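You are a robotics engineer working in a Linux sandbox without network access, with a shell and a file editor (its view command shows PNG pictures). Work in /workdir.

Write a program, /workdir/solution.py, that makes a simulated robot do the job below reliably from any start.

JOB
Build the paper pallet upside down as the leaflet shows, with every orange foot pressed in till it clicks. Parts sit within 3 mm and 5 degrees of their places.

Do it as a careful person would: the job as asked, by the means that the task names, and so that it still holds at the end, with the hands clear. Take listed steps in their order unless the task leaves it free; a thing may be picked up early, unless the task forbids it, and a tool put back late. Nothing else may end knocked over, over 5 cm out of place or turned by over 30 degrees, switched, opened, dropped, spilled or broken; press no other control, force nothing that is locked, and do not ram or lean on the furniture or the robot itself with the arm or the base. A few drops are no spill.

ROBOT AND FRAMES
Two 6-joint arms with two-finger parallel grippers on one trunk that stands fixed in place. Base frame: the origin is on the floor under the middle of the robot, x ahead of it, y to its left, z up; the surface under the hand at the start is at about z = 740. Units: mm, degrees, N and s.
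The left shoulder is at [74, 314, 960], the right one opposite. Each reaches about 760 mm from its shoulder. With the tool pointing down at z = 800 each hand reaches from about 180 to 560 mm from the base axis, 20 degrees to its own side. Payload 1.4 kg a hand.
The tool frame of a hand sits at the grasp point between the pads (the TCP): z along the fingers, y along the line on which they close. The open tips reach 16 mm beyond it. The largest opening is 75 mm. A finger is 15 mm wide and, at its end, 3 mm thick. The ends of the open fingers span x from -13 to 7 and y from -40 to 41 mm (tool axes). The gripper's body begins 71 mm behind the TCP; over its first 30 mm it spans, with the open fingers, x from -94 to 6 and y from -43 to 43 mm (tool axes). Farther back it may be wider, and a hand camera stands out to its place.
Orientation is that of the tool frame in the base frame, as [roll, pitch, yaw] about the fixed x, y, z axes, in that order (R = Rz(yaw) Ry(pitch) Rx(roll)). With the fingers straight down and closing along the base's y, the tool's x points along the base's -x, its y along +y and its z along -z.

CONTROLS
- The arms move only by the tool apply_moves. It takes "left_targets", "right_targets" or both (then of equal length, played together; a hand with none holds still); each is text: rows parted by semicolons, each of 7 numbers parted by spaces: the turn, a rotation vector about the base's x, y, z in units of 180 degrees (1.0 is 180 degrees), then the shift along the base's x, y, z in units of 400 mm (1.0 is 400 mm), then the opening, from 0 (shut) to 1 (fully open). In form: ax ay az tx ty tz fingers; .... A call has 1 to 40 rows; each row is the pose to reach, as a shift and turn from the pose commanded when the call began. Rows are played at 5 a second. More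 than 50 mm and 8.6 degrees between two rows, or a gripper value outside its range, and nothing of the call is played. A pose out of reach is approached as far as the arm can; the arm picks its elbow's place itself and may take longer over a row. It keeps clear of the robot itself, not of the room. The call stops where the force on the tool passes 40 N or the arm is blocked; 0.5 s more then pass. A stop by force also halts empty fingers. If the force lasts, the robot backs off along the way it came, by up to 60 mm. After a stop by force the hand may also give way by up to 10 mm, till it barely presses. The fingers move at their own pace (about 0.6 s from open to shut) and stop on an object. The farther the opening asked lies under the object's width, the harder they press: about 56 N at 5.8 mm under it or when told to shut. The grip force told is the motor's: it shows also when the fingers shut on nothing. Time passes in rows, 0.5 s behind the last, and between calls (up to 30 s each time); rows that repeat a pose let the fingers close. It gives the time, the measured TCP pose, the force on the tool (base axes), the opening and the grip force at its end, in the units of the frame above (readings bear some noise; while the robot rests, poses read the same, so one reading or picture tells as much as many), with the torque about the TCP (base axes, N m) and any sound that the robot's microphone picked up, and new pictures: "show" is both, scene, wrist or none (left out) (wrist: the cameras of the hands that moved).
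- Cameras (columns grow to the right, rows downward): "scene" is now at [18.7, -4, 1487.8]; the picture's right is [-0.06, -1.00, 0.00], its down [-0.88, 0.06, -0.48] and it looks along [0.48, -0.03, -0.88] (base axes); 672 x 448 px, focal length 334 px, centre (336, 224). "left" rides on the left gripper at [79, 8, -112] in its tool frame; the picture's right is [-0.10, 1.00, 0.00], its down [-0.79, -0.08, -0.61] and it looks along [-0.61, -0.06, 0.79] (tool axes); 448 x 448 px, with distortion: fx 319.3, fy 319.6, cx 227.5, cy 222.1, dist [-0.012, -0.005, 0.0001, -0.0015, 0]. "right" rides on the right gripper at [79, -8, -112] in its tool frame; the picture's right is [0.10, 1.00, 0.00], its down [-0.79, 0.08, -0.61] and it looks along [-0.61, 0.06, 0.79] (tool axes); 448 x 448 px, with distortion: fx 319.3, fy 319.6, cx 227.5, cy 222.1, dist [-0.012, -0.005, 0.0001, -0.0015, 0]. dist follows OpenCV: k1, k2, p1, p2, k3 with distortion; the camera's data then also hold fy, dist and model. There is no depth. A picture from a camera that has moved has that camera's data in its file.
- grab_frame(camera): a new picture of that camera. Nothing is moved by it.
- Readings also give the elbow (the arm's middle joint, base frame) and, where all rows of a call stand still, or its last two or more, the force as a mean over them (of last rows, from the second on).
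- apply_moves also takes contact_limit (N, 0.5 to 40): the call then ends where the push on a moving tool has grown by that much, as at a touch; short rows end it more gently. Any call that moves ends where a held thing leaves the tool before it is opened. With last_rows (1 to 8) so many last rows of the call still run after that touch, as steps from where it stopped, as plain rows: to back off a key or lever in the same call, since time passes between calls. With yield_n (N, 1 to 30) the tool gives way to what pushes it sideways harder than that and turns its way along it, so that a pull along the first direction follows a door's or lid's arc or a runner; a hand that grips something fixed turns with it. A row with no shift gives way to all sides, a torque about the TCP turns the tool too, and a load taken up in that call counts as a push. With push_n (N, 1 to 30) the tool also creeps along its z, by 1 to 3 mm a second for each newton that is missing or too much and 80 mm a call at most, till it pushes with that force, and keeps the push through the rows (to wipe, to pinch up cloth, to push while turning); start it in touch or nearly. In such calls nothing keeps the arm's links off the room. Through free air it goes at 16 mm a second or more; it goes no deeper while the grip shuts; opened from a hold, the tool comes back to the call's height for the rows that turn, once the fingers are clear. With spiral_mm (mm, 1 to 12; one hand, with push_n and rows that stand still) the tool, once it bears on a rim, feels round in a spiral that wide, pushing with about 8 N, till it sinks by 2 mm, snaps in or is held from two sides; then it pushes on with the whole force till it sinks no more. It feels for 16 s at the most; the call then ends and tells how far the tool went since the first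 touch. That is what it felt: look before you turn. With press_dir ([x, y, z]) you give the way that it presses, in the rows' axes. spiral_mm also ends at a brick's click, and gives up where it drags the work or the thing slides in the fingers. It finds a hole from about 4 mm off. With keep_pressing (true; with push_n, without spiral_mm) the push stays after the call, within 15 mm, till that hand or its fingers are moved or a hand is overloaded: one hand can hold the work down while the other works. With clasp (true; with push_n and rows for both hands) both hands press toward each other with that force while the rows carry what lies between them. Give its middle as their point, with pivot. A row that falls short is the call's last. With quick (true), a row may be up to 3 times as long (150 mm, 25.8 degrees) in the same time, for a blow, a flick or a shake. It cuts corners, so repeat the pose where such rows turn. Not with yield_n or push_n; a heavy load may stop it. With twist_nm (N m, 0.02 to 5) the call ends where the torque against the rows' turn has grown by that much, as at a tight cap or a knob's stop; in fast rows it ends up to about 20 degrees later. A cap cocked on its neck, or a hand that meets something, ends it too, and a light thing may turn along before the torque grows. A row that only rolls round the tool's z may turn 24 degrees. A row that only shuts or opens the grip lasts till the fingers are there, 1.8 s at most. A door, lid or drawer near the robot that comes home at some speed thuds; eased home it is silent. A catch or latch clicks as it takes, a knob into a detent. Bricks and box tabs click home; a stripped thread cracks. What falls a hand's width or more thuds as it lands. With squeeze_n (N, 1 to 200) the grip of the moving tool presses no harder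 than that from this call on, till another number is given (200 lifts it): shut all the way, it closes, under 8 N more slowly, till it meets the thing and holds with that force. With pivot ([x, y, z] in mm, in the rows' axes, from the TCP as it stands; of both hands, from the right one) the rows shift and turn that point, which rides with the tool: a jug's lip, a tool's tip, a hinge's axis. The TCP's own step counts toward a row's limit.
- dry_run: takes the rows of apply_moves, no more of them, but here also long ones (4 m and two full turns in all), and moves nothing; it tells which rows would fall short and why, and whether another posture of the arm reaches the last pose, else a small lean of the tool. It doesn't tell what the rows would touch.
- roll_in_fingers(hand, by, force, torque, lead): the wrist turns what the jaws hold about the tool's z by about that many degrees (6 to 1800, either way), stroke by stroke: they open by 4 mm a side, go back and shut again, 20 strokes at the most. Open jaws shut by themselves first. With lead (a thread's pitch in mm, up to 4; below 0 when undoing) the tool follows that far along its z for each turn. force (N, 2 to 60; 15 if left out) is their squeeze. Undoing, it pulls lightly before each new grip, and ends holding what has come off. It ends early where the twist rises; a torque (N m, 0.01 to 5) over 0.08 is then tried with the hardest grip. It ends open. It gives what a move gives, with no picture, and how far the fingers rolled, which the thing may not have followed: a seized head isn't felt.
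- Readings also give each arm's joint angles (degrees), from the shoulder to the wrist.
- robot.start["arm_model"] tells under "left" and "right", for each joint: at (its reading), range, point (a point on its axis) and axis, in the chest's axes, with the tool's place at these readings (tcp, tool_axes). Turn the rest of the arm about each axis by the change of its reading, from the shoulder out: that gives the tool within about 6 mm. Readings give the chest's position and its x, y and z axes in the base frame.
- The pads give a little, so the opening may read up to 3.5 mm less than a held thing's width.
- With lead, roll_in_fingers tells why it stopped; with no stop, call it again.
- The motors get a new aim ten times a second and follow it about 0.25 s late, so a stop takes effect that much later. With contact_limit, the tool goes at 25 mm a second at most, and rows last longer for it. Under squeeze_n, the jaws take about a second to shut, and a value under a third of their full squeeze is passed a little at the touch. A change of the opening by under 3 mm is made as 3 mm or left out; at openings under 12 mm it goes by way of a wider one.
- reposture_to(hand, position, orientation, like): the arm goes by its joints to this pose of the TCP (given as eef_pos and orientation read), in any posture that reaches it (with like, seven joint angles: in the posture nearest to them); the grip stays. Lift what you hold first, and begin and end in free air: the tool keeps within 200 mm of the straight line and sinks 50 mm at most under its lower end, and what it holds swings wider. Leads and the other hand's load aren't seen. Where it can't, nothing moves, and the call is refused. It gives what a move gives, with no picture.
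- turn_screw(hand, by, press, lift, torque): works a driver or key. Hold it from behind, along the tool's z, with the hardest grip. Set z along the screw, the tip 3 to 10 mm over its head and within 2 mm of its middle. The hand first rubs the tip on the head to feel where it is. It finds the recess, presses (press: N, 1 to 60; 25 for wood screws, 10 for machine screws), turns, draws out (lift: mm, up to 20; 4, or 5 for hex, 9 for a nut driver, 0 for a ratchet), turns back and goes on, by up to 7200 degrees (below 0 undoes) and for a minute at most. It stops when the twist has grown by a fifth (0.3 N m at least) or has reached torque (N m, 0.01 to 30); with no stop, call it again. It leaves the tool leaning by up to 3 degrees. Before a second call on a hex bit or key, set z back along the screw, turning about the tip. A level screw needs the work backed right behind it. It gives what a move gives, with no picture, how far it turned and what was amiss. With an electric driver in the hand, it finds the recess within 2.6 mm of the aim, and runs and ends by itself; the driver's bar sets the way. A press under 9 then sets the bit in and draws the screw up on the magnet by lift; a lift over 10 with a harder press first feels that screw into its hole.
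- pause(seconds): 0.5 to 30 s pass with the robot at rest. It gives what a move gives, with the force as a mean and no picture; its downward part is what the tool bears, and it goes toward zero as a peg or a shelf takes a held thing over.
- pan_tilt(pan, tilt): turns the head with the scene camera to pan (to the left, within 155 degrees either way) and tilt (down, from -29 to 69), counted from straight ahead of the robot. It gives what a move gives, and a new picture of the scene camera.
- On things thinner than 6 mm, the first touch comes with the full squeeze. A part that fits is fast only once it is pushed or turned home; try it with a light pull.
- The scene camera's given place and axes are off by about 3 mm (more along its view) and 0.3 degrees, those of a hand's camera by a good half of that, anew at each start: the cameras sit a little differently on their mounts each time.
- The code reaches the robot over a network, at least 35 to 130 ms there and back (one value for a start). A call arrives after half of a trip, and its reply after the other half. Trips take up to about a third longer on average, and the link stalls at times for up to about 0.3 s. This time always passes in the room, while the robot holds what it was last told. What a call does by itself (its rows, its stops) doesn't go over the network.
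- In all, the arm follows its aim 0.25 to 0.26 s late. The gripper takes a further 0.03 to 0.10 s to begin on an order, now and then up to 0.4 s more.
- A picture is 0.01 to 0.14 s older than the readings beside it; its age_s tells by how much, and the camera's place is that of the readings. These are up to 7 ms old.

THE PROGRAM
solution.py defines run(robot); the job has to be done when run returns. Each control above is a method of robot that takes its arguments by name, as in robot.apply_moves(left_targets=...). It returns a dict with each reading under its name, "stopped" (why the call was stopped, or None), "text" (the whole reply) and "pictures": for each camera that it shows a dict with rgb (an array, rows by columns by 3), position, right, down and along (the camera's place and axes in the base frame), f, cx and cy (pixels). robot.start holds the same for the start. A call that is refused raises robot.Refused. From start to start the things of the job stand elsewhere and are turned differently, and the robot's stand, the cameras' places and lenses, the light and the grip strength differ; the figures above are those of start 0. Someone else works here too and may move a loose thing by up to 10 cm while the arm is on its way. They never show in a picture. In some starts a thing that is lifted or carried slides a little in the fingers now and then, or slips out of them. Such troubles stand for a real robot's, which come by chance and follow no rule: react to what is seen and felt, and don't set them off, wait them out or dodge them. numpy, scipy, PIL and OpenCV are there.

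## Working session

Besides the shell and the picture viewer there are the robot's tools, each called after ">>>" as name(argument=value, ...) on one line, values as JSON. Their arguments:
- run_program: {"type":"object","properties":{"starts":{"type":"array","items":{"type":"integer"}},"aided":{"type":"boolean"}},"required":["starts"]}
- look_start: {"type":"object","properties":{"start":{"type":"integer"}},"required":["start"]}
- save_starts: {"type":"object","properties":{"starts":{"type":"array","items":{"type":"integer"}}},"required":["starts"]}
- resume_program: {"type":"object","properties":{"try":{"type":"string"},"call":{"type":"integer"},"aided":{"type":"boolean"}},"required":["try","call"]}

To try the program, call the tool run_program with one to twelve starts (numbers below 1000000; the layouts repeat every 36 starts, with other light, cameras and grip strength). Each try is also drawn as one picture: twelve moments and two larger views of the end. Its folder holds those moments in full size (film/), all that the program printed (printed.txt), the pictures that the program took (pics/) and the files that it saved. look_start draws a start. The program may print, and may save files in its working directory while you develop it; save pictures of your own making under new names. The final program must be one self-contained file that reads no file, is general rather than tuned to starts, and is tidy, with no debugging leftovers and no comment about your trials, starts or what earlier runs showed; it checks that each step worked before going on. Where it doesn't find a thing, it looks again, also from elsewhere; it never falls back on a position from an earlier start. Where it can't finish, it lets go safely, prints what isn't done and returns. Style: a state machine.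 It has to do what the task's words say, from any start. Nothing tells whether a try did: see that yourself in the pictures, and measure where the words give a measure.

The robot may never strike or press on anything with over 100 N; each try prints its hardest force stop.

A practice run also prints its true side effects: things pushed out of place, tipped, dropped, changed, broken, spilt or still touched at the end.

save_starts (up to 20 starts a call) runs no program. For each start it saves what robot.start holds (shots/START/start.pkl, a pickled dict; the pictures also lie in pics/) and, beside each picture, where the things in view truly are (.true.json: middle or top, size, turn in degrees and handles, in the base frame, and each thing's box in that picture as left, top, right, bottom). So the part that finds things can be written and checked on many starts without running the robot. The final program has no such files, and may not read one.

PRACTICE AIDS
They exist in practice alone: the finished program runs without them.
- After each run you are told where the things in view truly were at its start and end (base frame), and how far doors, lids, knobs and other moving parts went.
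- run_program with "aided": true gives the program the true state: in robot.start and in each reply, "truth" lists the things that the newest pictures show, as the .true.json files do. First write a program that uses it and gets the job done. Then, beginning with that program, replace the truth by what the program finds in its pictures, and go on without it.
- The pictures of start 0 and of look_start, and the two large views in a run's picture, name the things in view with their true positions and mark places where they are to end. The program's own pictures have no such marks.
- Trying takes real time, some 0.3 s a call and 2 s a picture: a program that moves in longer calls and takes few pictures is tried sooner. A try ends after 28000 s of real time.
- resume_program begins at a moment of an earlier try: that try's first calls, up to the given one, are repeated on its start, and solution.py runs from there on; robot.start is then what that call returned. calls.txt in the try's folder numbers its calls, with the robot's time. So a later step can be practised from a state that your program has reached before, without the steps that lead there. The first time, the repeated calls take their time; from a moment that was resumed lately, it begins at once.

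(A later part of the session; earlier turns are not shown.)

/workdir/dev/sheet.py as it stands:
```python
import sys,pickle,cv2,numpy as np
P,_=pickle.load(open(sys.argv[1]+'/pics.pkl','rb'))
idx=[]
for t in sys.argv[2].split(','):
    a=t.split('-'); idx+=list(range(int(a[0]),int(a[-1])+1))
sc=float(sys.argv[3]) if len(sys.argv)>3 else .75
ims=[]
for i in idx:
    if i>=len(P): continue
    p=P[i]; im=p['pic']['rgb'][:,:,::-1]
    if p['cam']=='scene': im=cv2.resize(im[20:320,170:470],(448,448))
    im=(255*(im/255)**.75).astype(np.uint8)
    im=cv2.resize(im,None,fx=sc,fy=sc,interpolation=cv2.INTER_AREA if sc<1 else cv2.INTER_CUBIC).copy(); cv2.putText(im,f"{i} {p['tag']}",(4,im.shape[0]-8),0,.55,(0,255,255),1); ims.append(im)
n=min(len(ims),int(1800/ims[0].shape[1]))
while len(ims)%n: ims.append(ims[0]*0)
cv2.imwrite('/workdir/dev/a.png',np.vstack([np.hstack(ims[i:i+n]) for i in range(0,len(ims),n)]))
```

```bash
cd /workdir; cut -c1-220 runs/012_start6/log.txt | head -140; python dev/sheet.py runs/012_start6 7-30 0.66
```

```text
look cal [166] [164.] [-0.37 -4.62 -2.12  0.08 -2.48  0.31]
look cal [109] [107.] [ 0.73 -2.17 -0.64 -0.21 -0.05  0.08]
look cal [77] [77.] [ 1.37  1.99 -0.16  0.02 -0.05  0.07]
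look cal [168] [168.] [-2.81  5.56 -1.93  0.38 -1.44 -0.63]
look cal [108] [107.] [ 0.77 -0.08 -0.25  0.11  0.01 -0.3 ]
look cal [77] [77.] [ 0.25 -2.75  0.42  0.08 -0.12 -0.09]
plan core 0.11875076464570439
left 16 -8 [-21.2   22.44 124.72  26.69  88.39  -0.44] [55.7  42.01 88.79 42.89 88.16 -1.5 ]
see pick [ 0  0 98 96 94 82  0 38 70 13] [ 0.  0. 96. 96. 93. 76.  0. 38. 67. 12.] [-1.59 -1.73  1.5  -0.68 -0.03  0.29]
see pick2 [ 0  0 97 59 51 16  0 20 65 32] [ 0.  0. 88. 56. 51. 16.  0. 19. 59. 29.] [-0.12 -0.34 -0.09 -0.12  0.06  0.01]
gripped ([332.0, 404.0, 770.0], -172.0, 0) tool [329.62 403.9  786.61] w 41.3 F [-0.2  1.2  3.8] 20.7 t 46.5
see lifted [ 0  0 96 30 23  0 56 68  0] [ 0.  0. 96. 30. 22.  0. 56. 65.  0.] [ 0.12  0.61  0.56  0.02 -0.12  0.13]
   held [61] [51.] [-0.11 -1.52  0.6  -0.14 -0.11  0.03] [0.23 0.12 0.32 0.21 0.22 0.69]
see high [55] [55.] [-2.93 -0.43 -0.14  0.1  -0.05 -0.36]
   held [59] [52.] [-0.48  1.58  0.33 -0.05 -0.03 -0.01] [0.22 0.13 0.29 0.23 0.21 0.69]
see hover [35] [34.] [ 1.03  0.56 -0.08 -0.   -0.05  0.14]
   held [60] [45.] [ 0.28  0.29  0.03  0.03  0.02 -0.01] [0.23 0.13 0.31 0.24 0.21 0.69]
miss [ -0.89  -0.54 -18.72  -0.21   0.19  -0.11]
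hover ([286.0, -45.0, 800.0], 110.0, 1) tool [283.88 -42.62 816.23] w 41.3 F [ 2.7 -2.5 -2.2] 20.3 t 58.3
down tool [283.86 -44.2  798.41] F [-0.1  0.3  0.6] lag [ 0.08  0.82  0.96 -1.23 -0.54 -0.38]
miss [-0.82  1.14 -0.9   0.1   0.02 -0.06]
down ([285.0, -47.0, 782.0], 110.0, 0) tool [283.86 -44.2  798.41] w 41.3 F [-0.1  0.3  0.6] 20.6 t 60.7
released ([285.0, -47.0, 780.0], 110.0, 0) tool [283.26 -43.75 794.63] w 60.2 F [-2.4  0.9  0.3] 0.0 t 62.3
see placed [58 76] [58. 47.] [ 0.34 -0.06  0.54  0.03 -0.07 -0.02]
seen at [285.11 -45.15 780.  ] goal [285.07 -44.84 780.  ]
left ([285.0, -47.0, 780.0], 110.0, 0) tool [279.81 -37.68 890.35] w 60.2 F [-0.9  0.7 -1.9] 0.0 t 64.7
plan core 0.48252333666129155
left 16 -24 [-21.5   33.18 109.62  14.52  88.95  -0.61] [36.29 62.54 51.95 42.55 88.15 -1.04]
see pick [ 0 13 95 65 40  0  0 36] [ 0. 13. 91. 65. 39.  0.  0. 36.] [ 0.23  1.26  0.18 -0.1  -0.03  0.3 ]
see pick2 [ 0  1 85 39  0 23  0  0 25 21] [ 0.  1. 79. 34.  0. 22.  0.  0. 18. 21.] [-0.   -0.09  0.49 -0.04 -0.03  0.01]
gripped ([446.0, 449.0, 770.0], -96.0, 0) tool [443.9  450.19 786.27] w 42.4 F [-3.3 -0.9  0.5] 20.9 t 79.2
see lifted [ 0  0 37 26  0  0 42] [ 0.  0. 37. 26.  0.  0. 42.] [ 0.63 -0.04  0.94 -0.03 -0.16 -0.01]
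   held [66] [55.] [ 0.88 -1.2   1.07  0.05  0.2  -0.01] [0.2  0.12 0.27 0.34 0.23 0.64]
see high [56  0 46] [56.  0. 45.] [-2.64 -3.32  1.72 -0.03  0.   -0.37]
   held [68] [56.] [-0.95  0.85  0.55 -0.32  0.08  0.14] [0.2  0.13 0.27 0.34 0.22 0.64]
see hover [41  0 53] [41.  0. 52.] [ 1.29  2.06 -0.03  0.11 -0.05  0.31]
   held [67] [49.] [ 0.29 -0.13 -0.    0.05  0.06 -0.02] [0.21 0.14 0.28 0.35 0.22 0.64]
miss [ -3.45   1.64 -24.11   0.31   0.46   0.  ]
hover ([507.0, -34.0, 804.0], -154.0, 1) tool [505.92 -33.8  821.92] w 42.4 F [ 0.1 -0.4 -1.8] 21.0 t 91.0
down tool [502.3  -31.85 806.02] F [ 1.5 -0.1  7.1] lag [ 0.38  1.91  1.84 -2.48 -0.1   0.73]
miss [ 0.26 -0.37 -8.19  0.11  0.18  0.02]
down ([504.0, -32.0, 790.0], -154.0, 1) tool [502.3  -31.85 806.02] w 42.4 F [ 1.5 -0.1  7.1] 21.4 t 93.8
released ([507.0, -41.0, 785.0], -155.0, 16) tool [501.4  -31.29 795.38] w 60.2 F [ 1.7 -0.4  0.9] 0.0 t 95.4
see placed [46  0 96 74] [42.  0. 95. 23.] [-0.15  0.37 -0.2  -0.05  0.1   0.1 ]
seen at [510.98 -44.96 780.  ] goal [504.93 -37.16 780.  ]
left ([507.0, -41.0, 785.0], -155.0, 16) tool [482.61 -16.9  879.75] w 60.2 F [-1.7  0.9 -1.1] 0.0 t 97.8
plan runner 0.8740138963217199
right 0 -18 [ -0.27  30.99 119.58  12.99  89.21  -2.  ] [37.7  35.86 93.24 37.6  99.91 33.58]
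see pick [ 31 101  62] [31. 88. 59.] [ 0.37  1.33 -0.22  0.35 -0.02  0.28]
see pick2 [ 16 107  28] [16. 95. 28.] [-0.52 -0.58  0.36  0.08  0.06  0.01]
gripped ([413.0, -299.0, 748.0], -89.0, 0) tool [ 412.9  -297.74  761.37] w 56.4 F [-1.9 -0.5 -1.1] 23.8 t 118.2
see lifted [20 65] [18. 61.] [ 0.53 -0.05  0.29  0.08 -0.12  0.05]
   held [92] [85.] [-2.07  1.68  2.57  0.08 -0.08 -0.02] [0.73 0.14 0.35 0.46 0.12 0.15]
see high [55  0  6  0] [54.  0.  6.  0.] [-0.35 -1.16 -1.43 -0.56  0.14  0.24]
   held [93] [66.] [-0.19 -0.46  0.25  0.04 -0.05  0.01] [0.85 0.14 0.4  0.46 0.14 0.15]
see hover [48  0 17  0] [48.  0. 15.  0.] [ 0.96 -1.83 -0.43 -0.15  0.01 -0.27]
   held [92] [67.] [-0.64  0.34  0.14  0.01  0.01  0.03] [0.85 0.14 0.39 0.46 0.13 0.15]
miss [  0.46  -0.54 -23.48   0.05  -0.17  -0.01]
hover ([391.0, -41.0, 835.0], -87.0, 0) tool [390.35 -40.72 848.8 ] w 56.4 F [-4.7 -3.  -1. ] 23.3 t 128.7
down tool [394.61 -40.98 830.42] F [-1.7  0.4  6.6] lag [-0.18  1.84  1.53 -1.86 -0.59 -0.02]
miss [-4.18 -0.23 -5.21  0.12  1.24  0.41]
down ([396.0, -42.0, 817.0], -88.0, 2) tool [394.61 -40.98 830.42] w 56.4 F [-1.7  0.4  6.6] 23.5 t 131.7
released ([396.0, -42.0, 816.0], -88.0, 2) tool [392.52 -42.62 821.3 ] w 72.6 F [-1.1 -0.2  1.9] 0.0 t 133.4
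see placed [ 66   0   0 107] [66.  0.  0. 54.] [ 0.23  0.07 -0.52 -0.1  -0.1   0.06]
seen at [408.09 -39.61 810.  ] goal [395. -41. 810.]
left ([396.0, -42.0, 816.0], -88.0, 2) tool [376.   -43.14 904.7 ] w 72.6 F [ 0.9 -0.7 -2. ] 0.0 t 135.8
[{'name': 'pallet deck', 'centre': [395.0, -41.0, 750.0], 'size': [400.0, 300.0, 20.0], 'yaw': -88.0, 'tilt': 0, 'foot_top_z': [740.0, 760.0]}, {'name': 'pallet core', 'centre': [285.0, -47.0, 780.0], 'size': [44.0, 44.0
plan foot 1.6034471454775892
left 35 48 [ -9.77  20.08 146.89 -19.17  73.54 -22.85] [34.44 42.5  96.06 47.41 40.35 83.08]
see pick [36 18  0 68 65 55 52  0] [25. 18.  0. 59. 63. 41. 48.  0.] [ 0.41  0.78 -0.26 -0.1  -0.25  0.34]
see pick2 [13  0  0 36 46 20 40  3 47] [11.  0.  0. 36. 34. 15. 37.  3. 39.] [ 0.58  0.67 -0.    0.03 -0.13  0.17]
gripped ([411.0, 313.0, 761.0], -87.0, 84) tool [374.03 324.49 762.94] w 46.7 F [-0.2 -1.   2.2] 22.7 t 152.3
see lifted [40  0  0 52 53 28  0  0] [31.  0.  0. 51. 51. 27.  0.  0.] [ 0.69  0.39  0.78  0.01 -0.24  0.14]
   held [31] [28.] [ 1.42 -0.62 -1.35  0.15  2.27  0.16] [0.3  0.16 0.34 0.68 0.93 0.67]
see high [54  0 20] [53.  0. 14.] [ 0.03  0.38 -1.08  0.17 -0.1   0.  ]
   held [31] [28.] [ 0.72 -0.12 -1.1   0.02  0.49  0.02] [0.26 0.14 0.32 0.68 0.9  0.68]
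see hover [49  0 12] [49.  0. 11.] [-0.31  0.31 -0.73  0.11 -0.02 -0.03]
   held [31] [29.] [-0.06 -0.09  0.33 -0.    0.13 -0.  ] [0.27 0.14 0.32 0.68 0.9  0.68]
miss [ -0.54  -0.14 -49.97   0.04   0.07   0.11]
hover ([286.0, -45.0, 869.0], 35.0, 3) tool [283.65 -45.67 904.81] w 46.7 F [0.4 0.9 1.8] 22.2 t 162.0
down tool [282.26 -46.59 854.95] F [-0.2  0.7  1.3] lag [ 0.32  1.17  0.49 -0.23  0.18  0.3 ]
miss [ 0.69  0.85 -0.12  0.16  0.33 -0.07]
down ([285.0, -46.0, 819.0], 35.0, 3) tool [282.26 -46.59 854.95] w 46.7 F [-0.2  0.7  1.3] 22.4 t 166.4
released ([285.0, -46.0, 793.0], 33.0, 0) tool [281.33 -46.   853.39] w 63.7 F [1.3 0.4 0.6] 0.1 t 168.0
see placed [53  0  0 33 45] [53.  0.  0. 23. 16.] [ 1.08 -0.11  0.29 -0.05 -0.21 -0.12]
seen at [285.77 -41.83 819.  ] goal [285.07 -44.84 819.  ]
left ([285.0, -46.0, 793.0], 33.0, 0) tool [304.87 -17.92 927.12] w 63.7 F [-1.2  0.1 -1.7] 0.1 t 170.2
see press [54  0  0 79 34] [53.  0.  0. 29. 31.] [-0.42  0.66 -0.17 -0.01  0.11  0.01]
above tool [284.85 -45.15 853.91] F [-0.1  0.   0.7] lag [ 0.1   1.49  0.34 -0.43  0.09 -0.23]
touch tool [285.21 -45.43 849.35] F [-1.2  0.4  4.5] lag [ 0.13  1.72  0.73 -0.89  0.06 -0.21]
F3 tool [285.39 -45.72 849.24] F [-0.2  0.7  6.9] lag [ 0.12  2.55  1.15 -1.02  0.08 -0.23]
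F3 ([285.0, -46.0, 792.0], 33.0, 0) tool [285.39 -45.72 849.24] w 0.0 F [-0.2  0.7  6.9] 0.1 t 179.9
F6 tool [285.05 -45.28 848.15] F [-2.   2.1  8.6] lag [ 0.08  3.21  1.62 -1.38  0.09 -0.27]
F6 ([285.0, -46.0, 792.0], 33.0, 0) tool [285.05 -45.28 848.15] w 0.0 F [-2.   2.1  8.6] 0.0 t 181.3
F9 tool [284.86 -44.99 847.73] F [-0.2  0.  12.6] lag [ 0.06  4.05  1.92 -1.5   0.11 -0.22]
F9 ([285.0, -46.0, 792.0], 33.0, 0) tool [284.86 -44.99 847.73] w 0.0 F [-0.2  0.  12.6] 0.0 t 182.5
F12 tool [284.77 -44.79 847.29] F [-1.   0.9 14.8] lag [ 0.07  4.78  2.44 -1.84  0.12 -0.23]
F12 ([285.0, -46.0, 792.0], 33.0, 1) tool [284.77 -44.79 847.29] w 0.0 F [-1.   0.9 14.8] 0.0 t 183.7
F15 tool [284.34 -44.28 846.7 ] F [-0.3  0.5 17.5] lag [ 0.04  5.51  2.89 -2.27  0.13 -0.24]
F15 ([285.0, -45.0, 792.0], 33.0, 1) tool [284.34 -44.28 846.7 ] w 0.0 F [-0.3  0.5 17.5] 0.0 t 185.0
   call 143 apply_moves {} None {'heard': 'snap'}
F18 tool [284.32 -44.29 845.4 ] F [ 0.7  0.3 19.9] lag [ 0.03  6.17  3.31 -2.33  0.14 -0.25]
F18 ([285.0, -45.0, 791.0], 33.0, 1) tool [284.32 -44.29 845.4 ] w 0.0 F [ 0.7  0.3 19.9] 0.1 t 186.2
F22 tool [283.75 -43.87 845.1 ] F [ 0.6 -0.2 23.8] lag [ 0.    7.37  3.67 -2.54  0.17 -0.29]
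F22 ([285.0, -45.0, 791.0], 33.0, 1) tool [283.75 -43.87 845.1 ] w 0.0 F [ 0.6 -0.2 23.8] 0.0 t 187.5
F26 tool [282.76 -42.77 843.53] F [ 1.6 -1.1 27. ] lag [-0.04  8.31  4.06 -2.93  0.17 -0.23]
F26 ([285.0, -45.0, 791.0], 33.0, 1) tool [282.76 -42.77 843.53] w 0.0 F [ 1.6 -1.1 27. ] 0.2 t 188.7
F30 tool [282.23 -41.81 839.66] F [ 0.8 -1.  29.1] lag [ 0.01  8.87  4.63 -3.2   0.18 -0.3 ]
F30 ([285.0, -45.0, 791.0], 33.0, 1) tool [282.23 -41.81 839.66] w 0.0 F [ 0.8 -1.  29.1] 0.0 t 190.0
   call 152 apply_moves {} None {'heard': 'pop'}
pressed ([286.0, -46.0, 793.0], 31.0, 0) tool [284.97 -43.9  907.41] w 0.0 F [-2.   1.6 -1.7] 0.0 t 193.2
plan foot 3.186029667462987
left 35 -78 [10.59 48.76 88.12 51.63 76.98 -4.67] [ 24.6   46.97 105.4  -44.12  41.89 -13.86]
see pick [54  0 15 63 21  0  0] [46.  0.  6. 58. 21.  0.  0.] [ 0.97  1.94  0.35  0.02 -0.23  0.21]
see pick2 [29  0  0  0 65  2  0  0] [27.  0.  0.  0. 59.  0.  0.  0.] [ 0.19 -1.15  0.23 -0.05 -0.08 -0.14]
gripped ([369.0, 208.0, 760.0], -103.0, 84) tool [401.77 202.53 766.86] w 47.0 F [-4.5  1.2  0.9] 23.1 t 203.6
see lifted [35  0  0  5 16  0  0] [28.  0.  0.  1. 16.  0.  0.] [ 1.12 -0.57  0.13 -0.03 -0.24 -0.04]
   held [46] [43.] [ 0.66 -0.01  1.29  0.08  0.28 -0.36] [0.29 0.14 0.47 0.69 0.69 0.24]
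see high [0. 0. 0. 0.] [0. 0. 0. 0.] [ 0. -0.  0. -0. -0. -0.]
   held [49] [36.] [-0.45  1.36  2.86  0.02 -0.58 -0.21] [0.46 0.18 0.66 0.68 0.89 0.28]
see hover [0. 0. 0. 0. 0. 0.] [0. 0. 0. 0. 0. 0.] [ 0.  0.  0. -0. -0.  0.]
   held [59] [42.] [-1.64 -0.21  1.62  0.03 -0.14 -0.1 ] [0.23 0.19 0.45 0.68 0.92 0.27]
miss [  0.31   0.59 -49.85   0.05   0.04   0.06]
hover ([505.0, -35.0, 868.0], -162.0, 0) tool [501.06 -29.66 900.6 ] w 47.0 F [ 0.2 -1.1  3.2] 23.1 t 215.9
down tool [503.   -38.39 888.2 ] F [-4.3  0.8  8.5] lag [-0.26  3.13  1.25  3.48  2.75 -1.23]
miss [ -3.94  11.79 -38.54   4.15   5.17   3.03]
down ([506.0, -41.0, 859.0], -164.0, 6) tool [503.   -38.39 888.2 ] w 47.0 F [-4.3  0.8  8.5] 23.3 t 220.3
released ([513.0, -48.0, 851.0], -165.0, 21) tool [498.39 -31.29 849.73] w 64.0 F [-0.2 -0.3  0.9] 0.1 t 222.1
see placed [ 0  0  0  0 49 45  0] [ 0.  0.  0.  0. 17.  6.  0.] [ 0.47  1.59 -1.74  0.09  0.21  0.2 ]
seen at [505.93 -38.53 819.  ] goal [504.93 -37.16 819.  ]
left ([513.0, -48.0, 851.0], -165.0, 21) tool [485.53  21.94 898.2 ] w 64.0 F [ 3.  -1.7 -1.3] 0.0 t 224.2
NO WAY
```

View /workdir/dev/a.png

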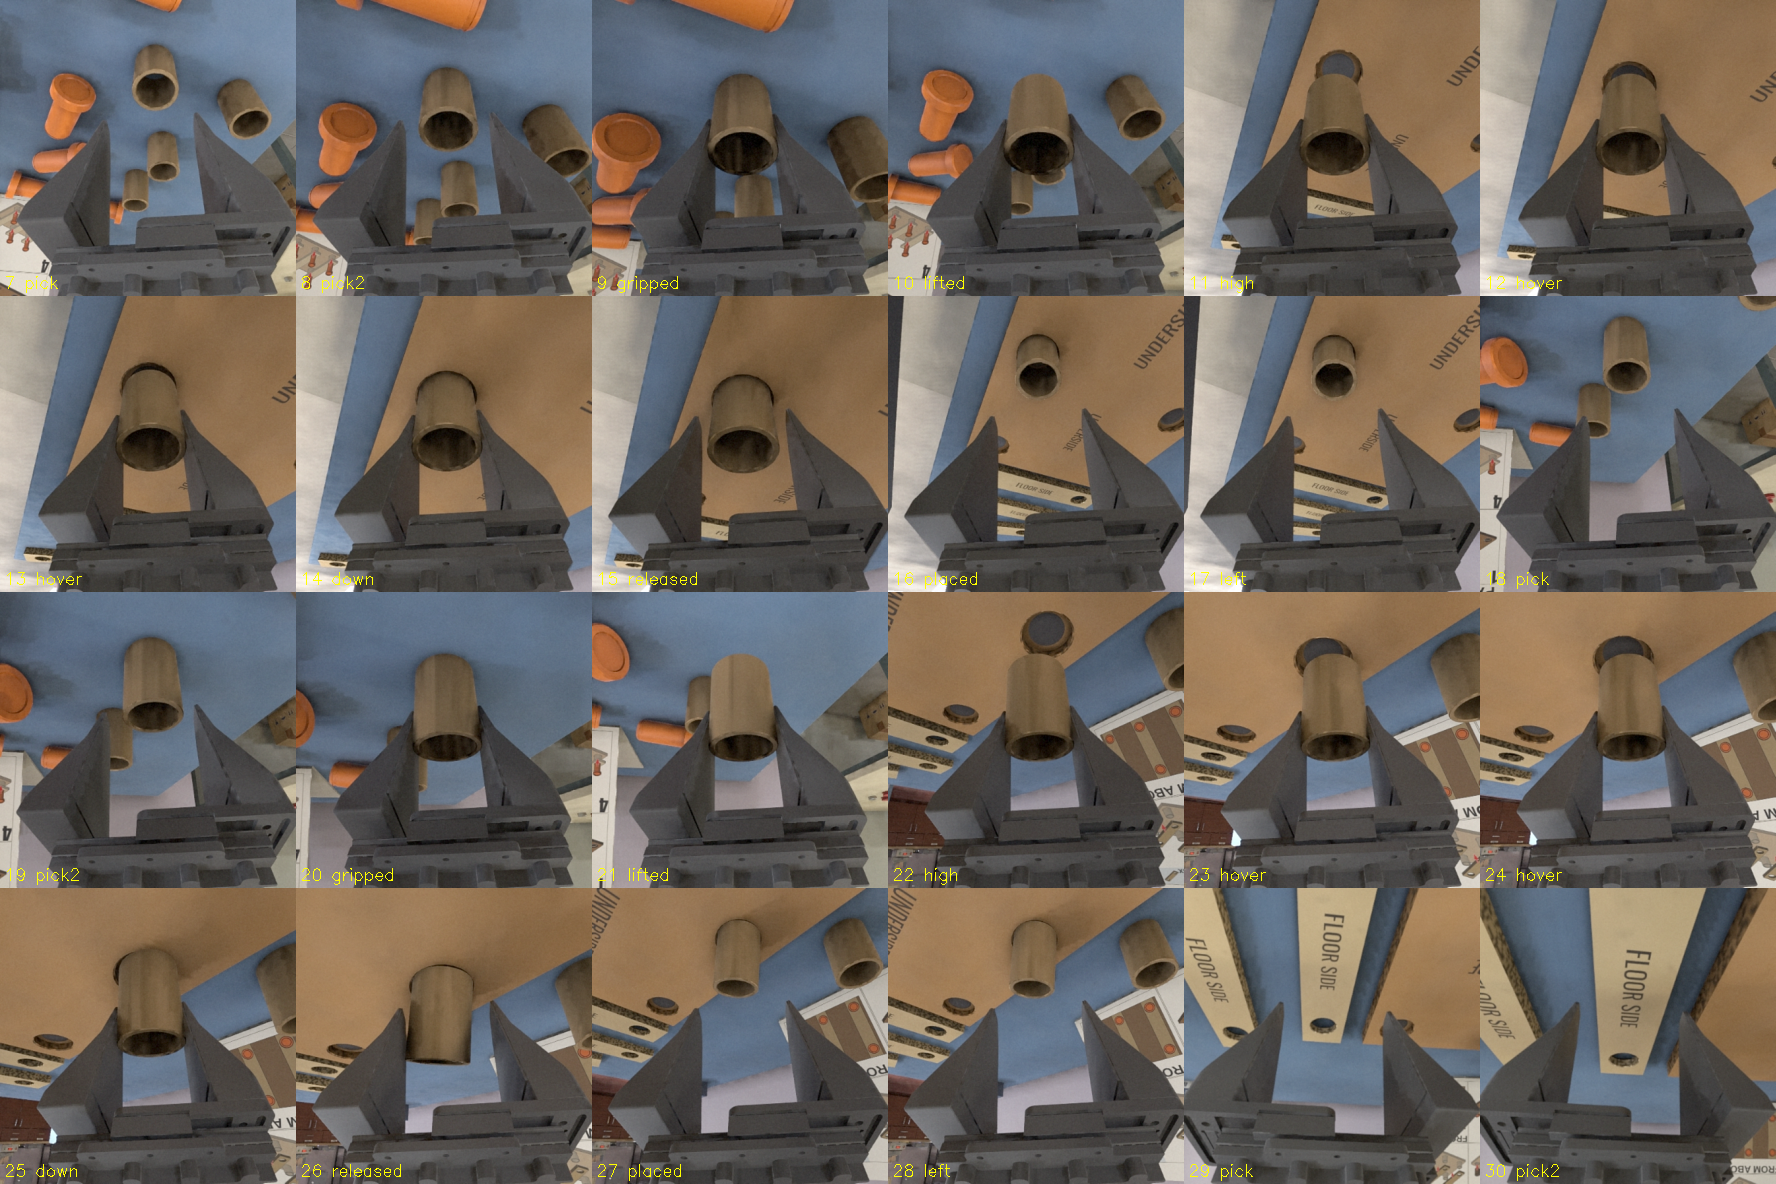

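```bash
cd /workdir; grep -l "spiral\|push_n" dev/*.py runs/*/solution.py | head; python dev/sheet.py runs/012_start6 31-54 0.66; python - <<'E'
import pickle
P,L=pickle.load(open('runs/012_start6/pics.pkl','rb'))
print(L[20][2].keys()); print(L[20][2]['text']); print(len(P)); print(P[10]['truth'][:2])
E
```

```text
runs/006_start6/solution.py
runs/007_start6/solution.py
runs/008_start6/solution.py
runs/009_start36/solution.py
runs/009_start37/solution.py
runs/009_start38/solution.py
runs/009_start39/solution.py
runs/009_start40/solution.py
runs/009_start41/solution.py
runs/009_start42/solution.py
dict_keys(['stopped', 'text', 'time', 'left_eef_pos', 'left_orientation', 'left_force', 'left_wrist_torque', 'left_width', 'left_grasp_force', 'left_joint angles', 'left_elbow', 'right_eef_pos', 'right_orientation', 'right_force', 'right_wrist_torque', 'right_width', 'right_grasp_force', 'right_joint angles', 'right_elbow', "left joints allow a turn about the tool's z of", 'chest position', 'chest axes', 'head pan, tilt', 'truth'])
time: 41.9
left_eef_pos: [322.6, 398.9, 815.4]
left_orientation: [-179.2, 5.7, -160.1]
left_force: [-0.8, -0.2, 1.3]
left_wrist_torque: [0.01, 0.06, 0.02]
left_width: 59.9
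left_grasp_force: 0.1
left_joint angles: [-21.0, 17.7, 0.0, 123.4, 33.3, 89.1, -1.1]
left_elbow: [153.1, 336.2, 1212.0]
right_eef_pos: [94.7, -527.0, 1021.4]
right_orientation: [-179.3, -1.1, 134.9]
right_force: [0.9, -3.9, 2.0]
right_wrist_torque: [-0.08, -0.01, 0.0]
right_width: 75.1
right_grasp_force: 0.1
right_joint angles: [-75.0, -0.1, 0.0, 95.5, 85.2, 91.2, -29.9]
right_elbow: [65.0, -318.9, 1224.0]
left joints allow a turn about the tool's z of: [120.0, -120.0]
chest position: [-0.1, 0.1, 959.9]
chest axes: [[1.0, 0.0, 0.0], [0.0, 1.0, 0.0], [0.0, 0.0, 1.0]]
head pan, tilt: [0.1, 58.0]
74
[{'name': 'pallet deck', 'centre': [395.0, -41.0, 750.0], 'size': [400.0, 300.0, 20.0], 'yaw': -88.0, 'tilt': 0, 'foot_top_z': [740.0, 760.0]}, {'name': 'pallet core', 'centre': [275.0, 246.0, 770.0], 'size': [44.0, 44.0, 60.0], 'yaw': -22.0, 'tilt': 0, 'foot_top_z': [740.0, 800.0]}]
```

View /workdir/dev/a.png

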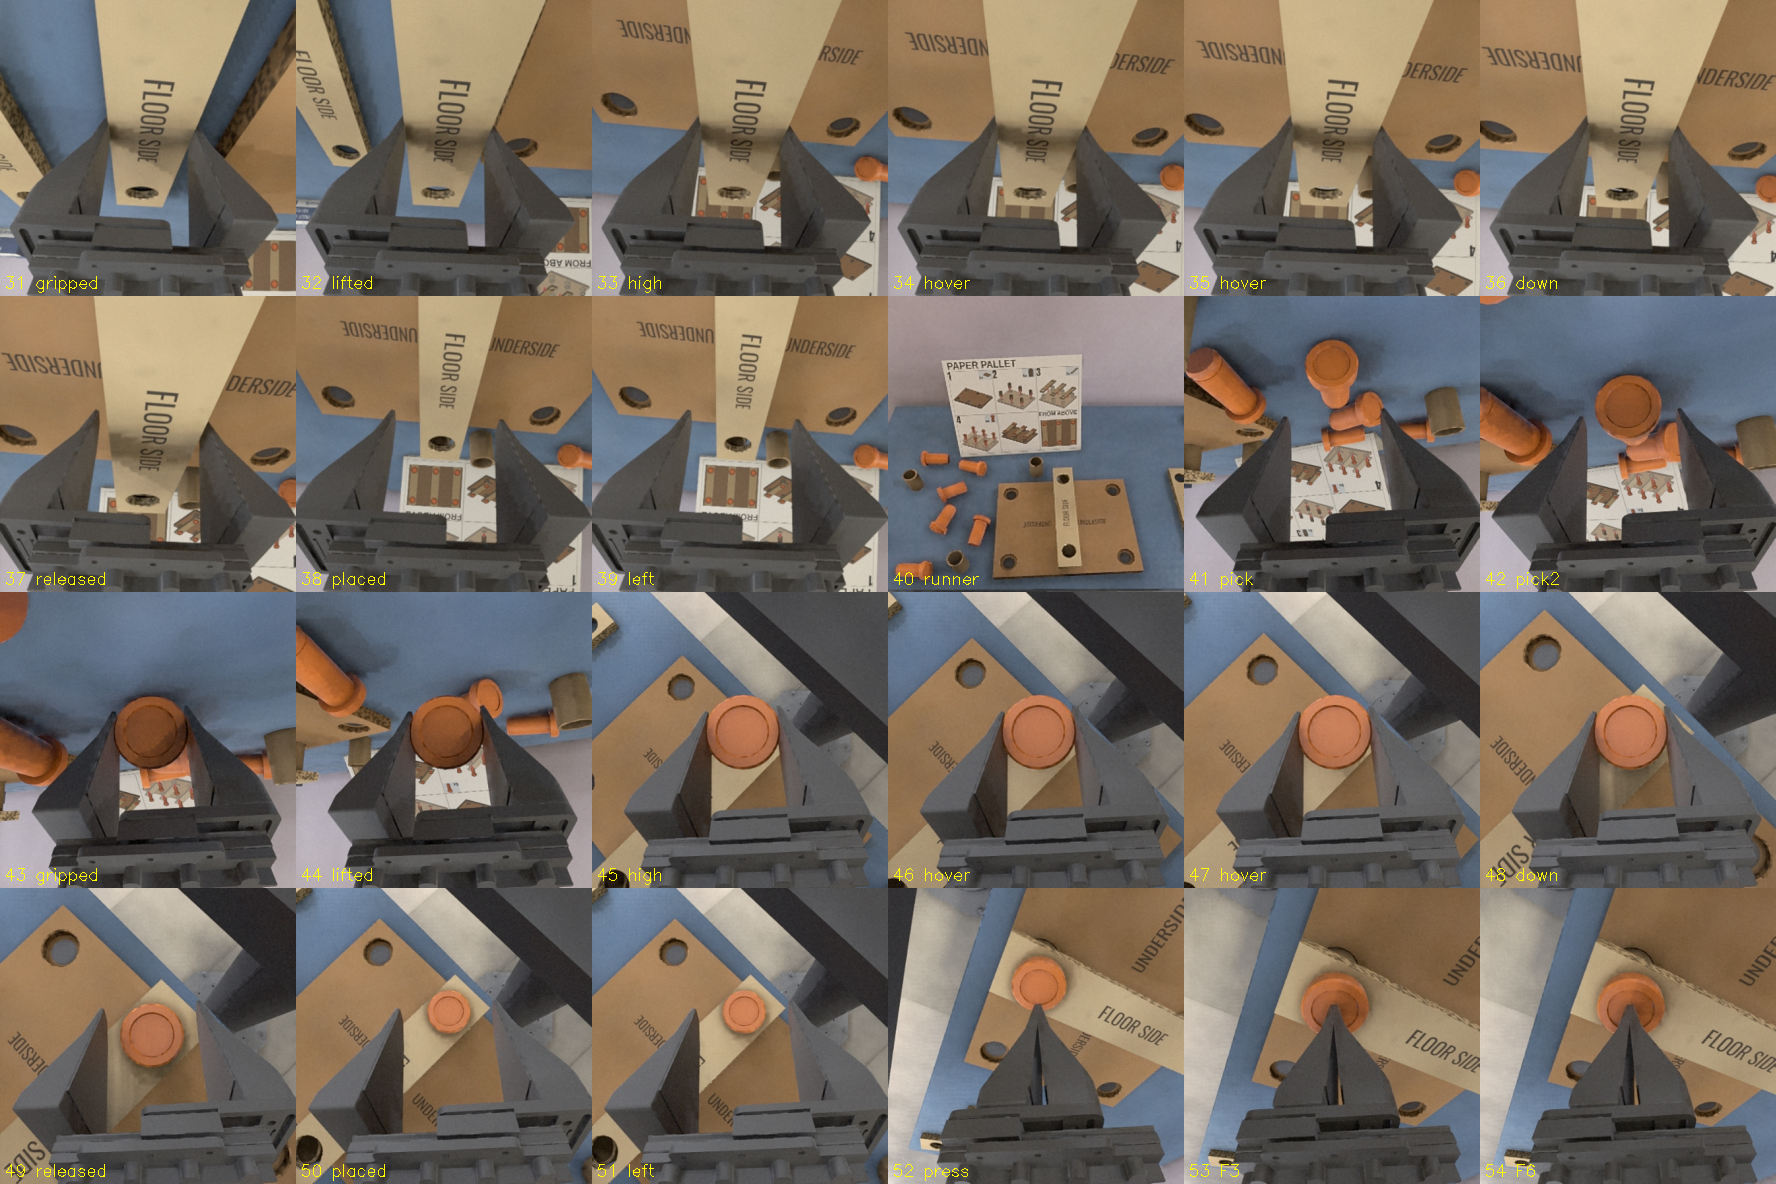

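```bash
cd /workdir; df -h . | tail -1; du -sh runs; ls runs/012_start6/pics | head -8; ls runs/012_start6/pics | wc -l; du -sh runs/012_start6/pics; cat runs/012_start6/pics/$(ls runs/012_start6/pics | grep json | head -3 | tail -1); head -12 runs/012_start6/calls.txt | cut -c1-200; cat runs/012_start6/printed.txt | head -30; ls -la --time-style=full-iso runs/012_start6 runs/012_start6/pics | head -20
```

```text
/dev/vda        252G  2.1G   80G   3% /
554M	runs
000_left.json
000_left.png
000_right.json
000_right.png
000_scene.json
000_scene.png
004_scene.json
004_scene.png
156
23M	runs/012_start6/pics
{"position": [18.1, -4.5, 1487.2], "right": [-0.0703, -0.9975, 0.0], "down": [-0.8812, 0.0621, -0.4687], "along": [0.4675, -0.033, -0.8834], "f": 283.5, "cx": 336.0, "cy": 224.0, "age_s": 0.106}1 3.0 s apply_moves
2 5.3 s apply_moves
3 6.4 s pan_tilt
4 6.5 s grab_frame
5 11.1 s apply_moves
6 11.1 s grab_frame
7 13.8 s apply_moves
8 13.8 s grab_frame
9 17.0 s apply_moves
10 17.1 s grab_frame
11 22.1 s apply_moves
12 26.1 s apply_moves
Traceback (most recent call last):
  File "solution.py", line 1018, in run
    L.opening=0; travel(L,raised(P,40),W); see(link,L,W,[],'press'); L.glide(raised(P,8)); L.settle(raised(P,4)); lag(link,L,'above')
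                 ~~~~~~^^^^^^^^^^^^^^^^^^
  File "solution.py", line 962, in travel
    path=a.line(ends[0],30)+[qb]+a.line(goal,20,ends[1])
         ~~~~~~~~~~~~~~~~~~~~~~~^~~~~~~~~~~~~~~~~~~~~~~~
TypeError: can only concatenate list (not "NoneType") to list
runs/012_start6:
total 46252
drwxr-xr-x  4 agent agent     4096 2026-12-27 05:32:00.863490554 +0000 .
drwxr-xr-x 50 agent agent     4096 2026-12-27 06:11:19.347590031 +0000 ..
-rw-r--r--  1 agent agent     4035 1970-01-01 00:00:00.000000000 +0000 calls.txt
drwxr-xr-x  2 agent agent     4096 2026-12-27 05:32:00.847490553 +0000 film
-rw-r--r--  1 agent agent  1370389 1970-01-01 00:00:00.000000000 +0000 film.png
-rw-r--r--  1 agent agent    11699 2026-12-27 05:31:53.935490262 +0000 log.txt
drwxr-xr-x  2 agent agent     4096 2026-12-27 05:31:53.927563150 +0000 pics
-rw-r--r--  1 agent agent 45888667 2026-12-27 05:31:53.959490263 +0000 pics.pkl
-rw-r--r--  1 agent agent      686 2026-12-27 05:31:53.966226118 +0000 printed.txt
-rw-r--r--  1 agent agent    49892 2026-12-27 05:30:00.985054427 +0000 solution.py
-rw-r--r--  1 agent agent     4437 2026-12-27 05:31:53.966226118 +0000 stiff.pkl

runs/012_start6/pics:
total 23436
drwxr-xr-x 2 agent agent   4096 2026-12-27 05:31:53.927563150 +0000 .
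drwxr-xr-x 4 agent agent   4096 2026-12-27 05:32:00.863490554 +0000 ..
-rw-r--r-- 1 agent agent    274 1970-01-01 00:00:00.000000000 +0000 000_left.json
-rw-r--r-- 1 agent agent 302889 1970-01-01 00:00:00.000000000 +0000 000_left.png
```

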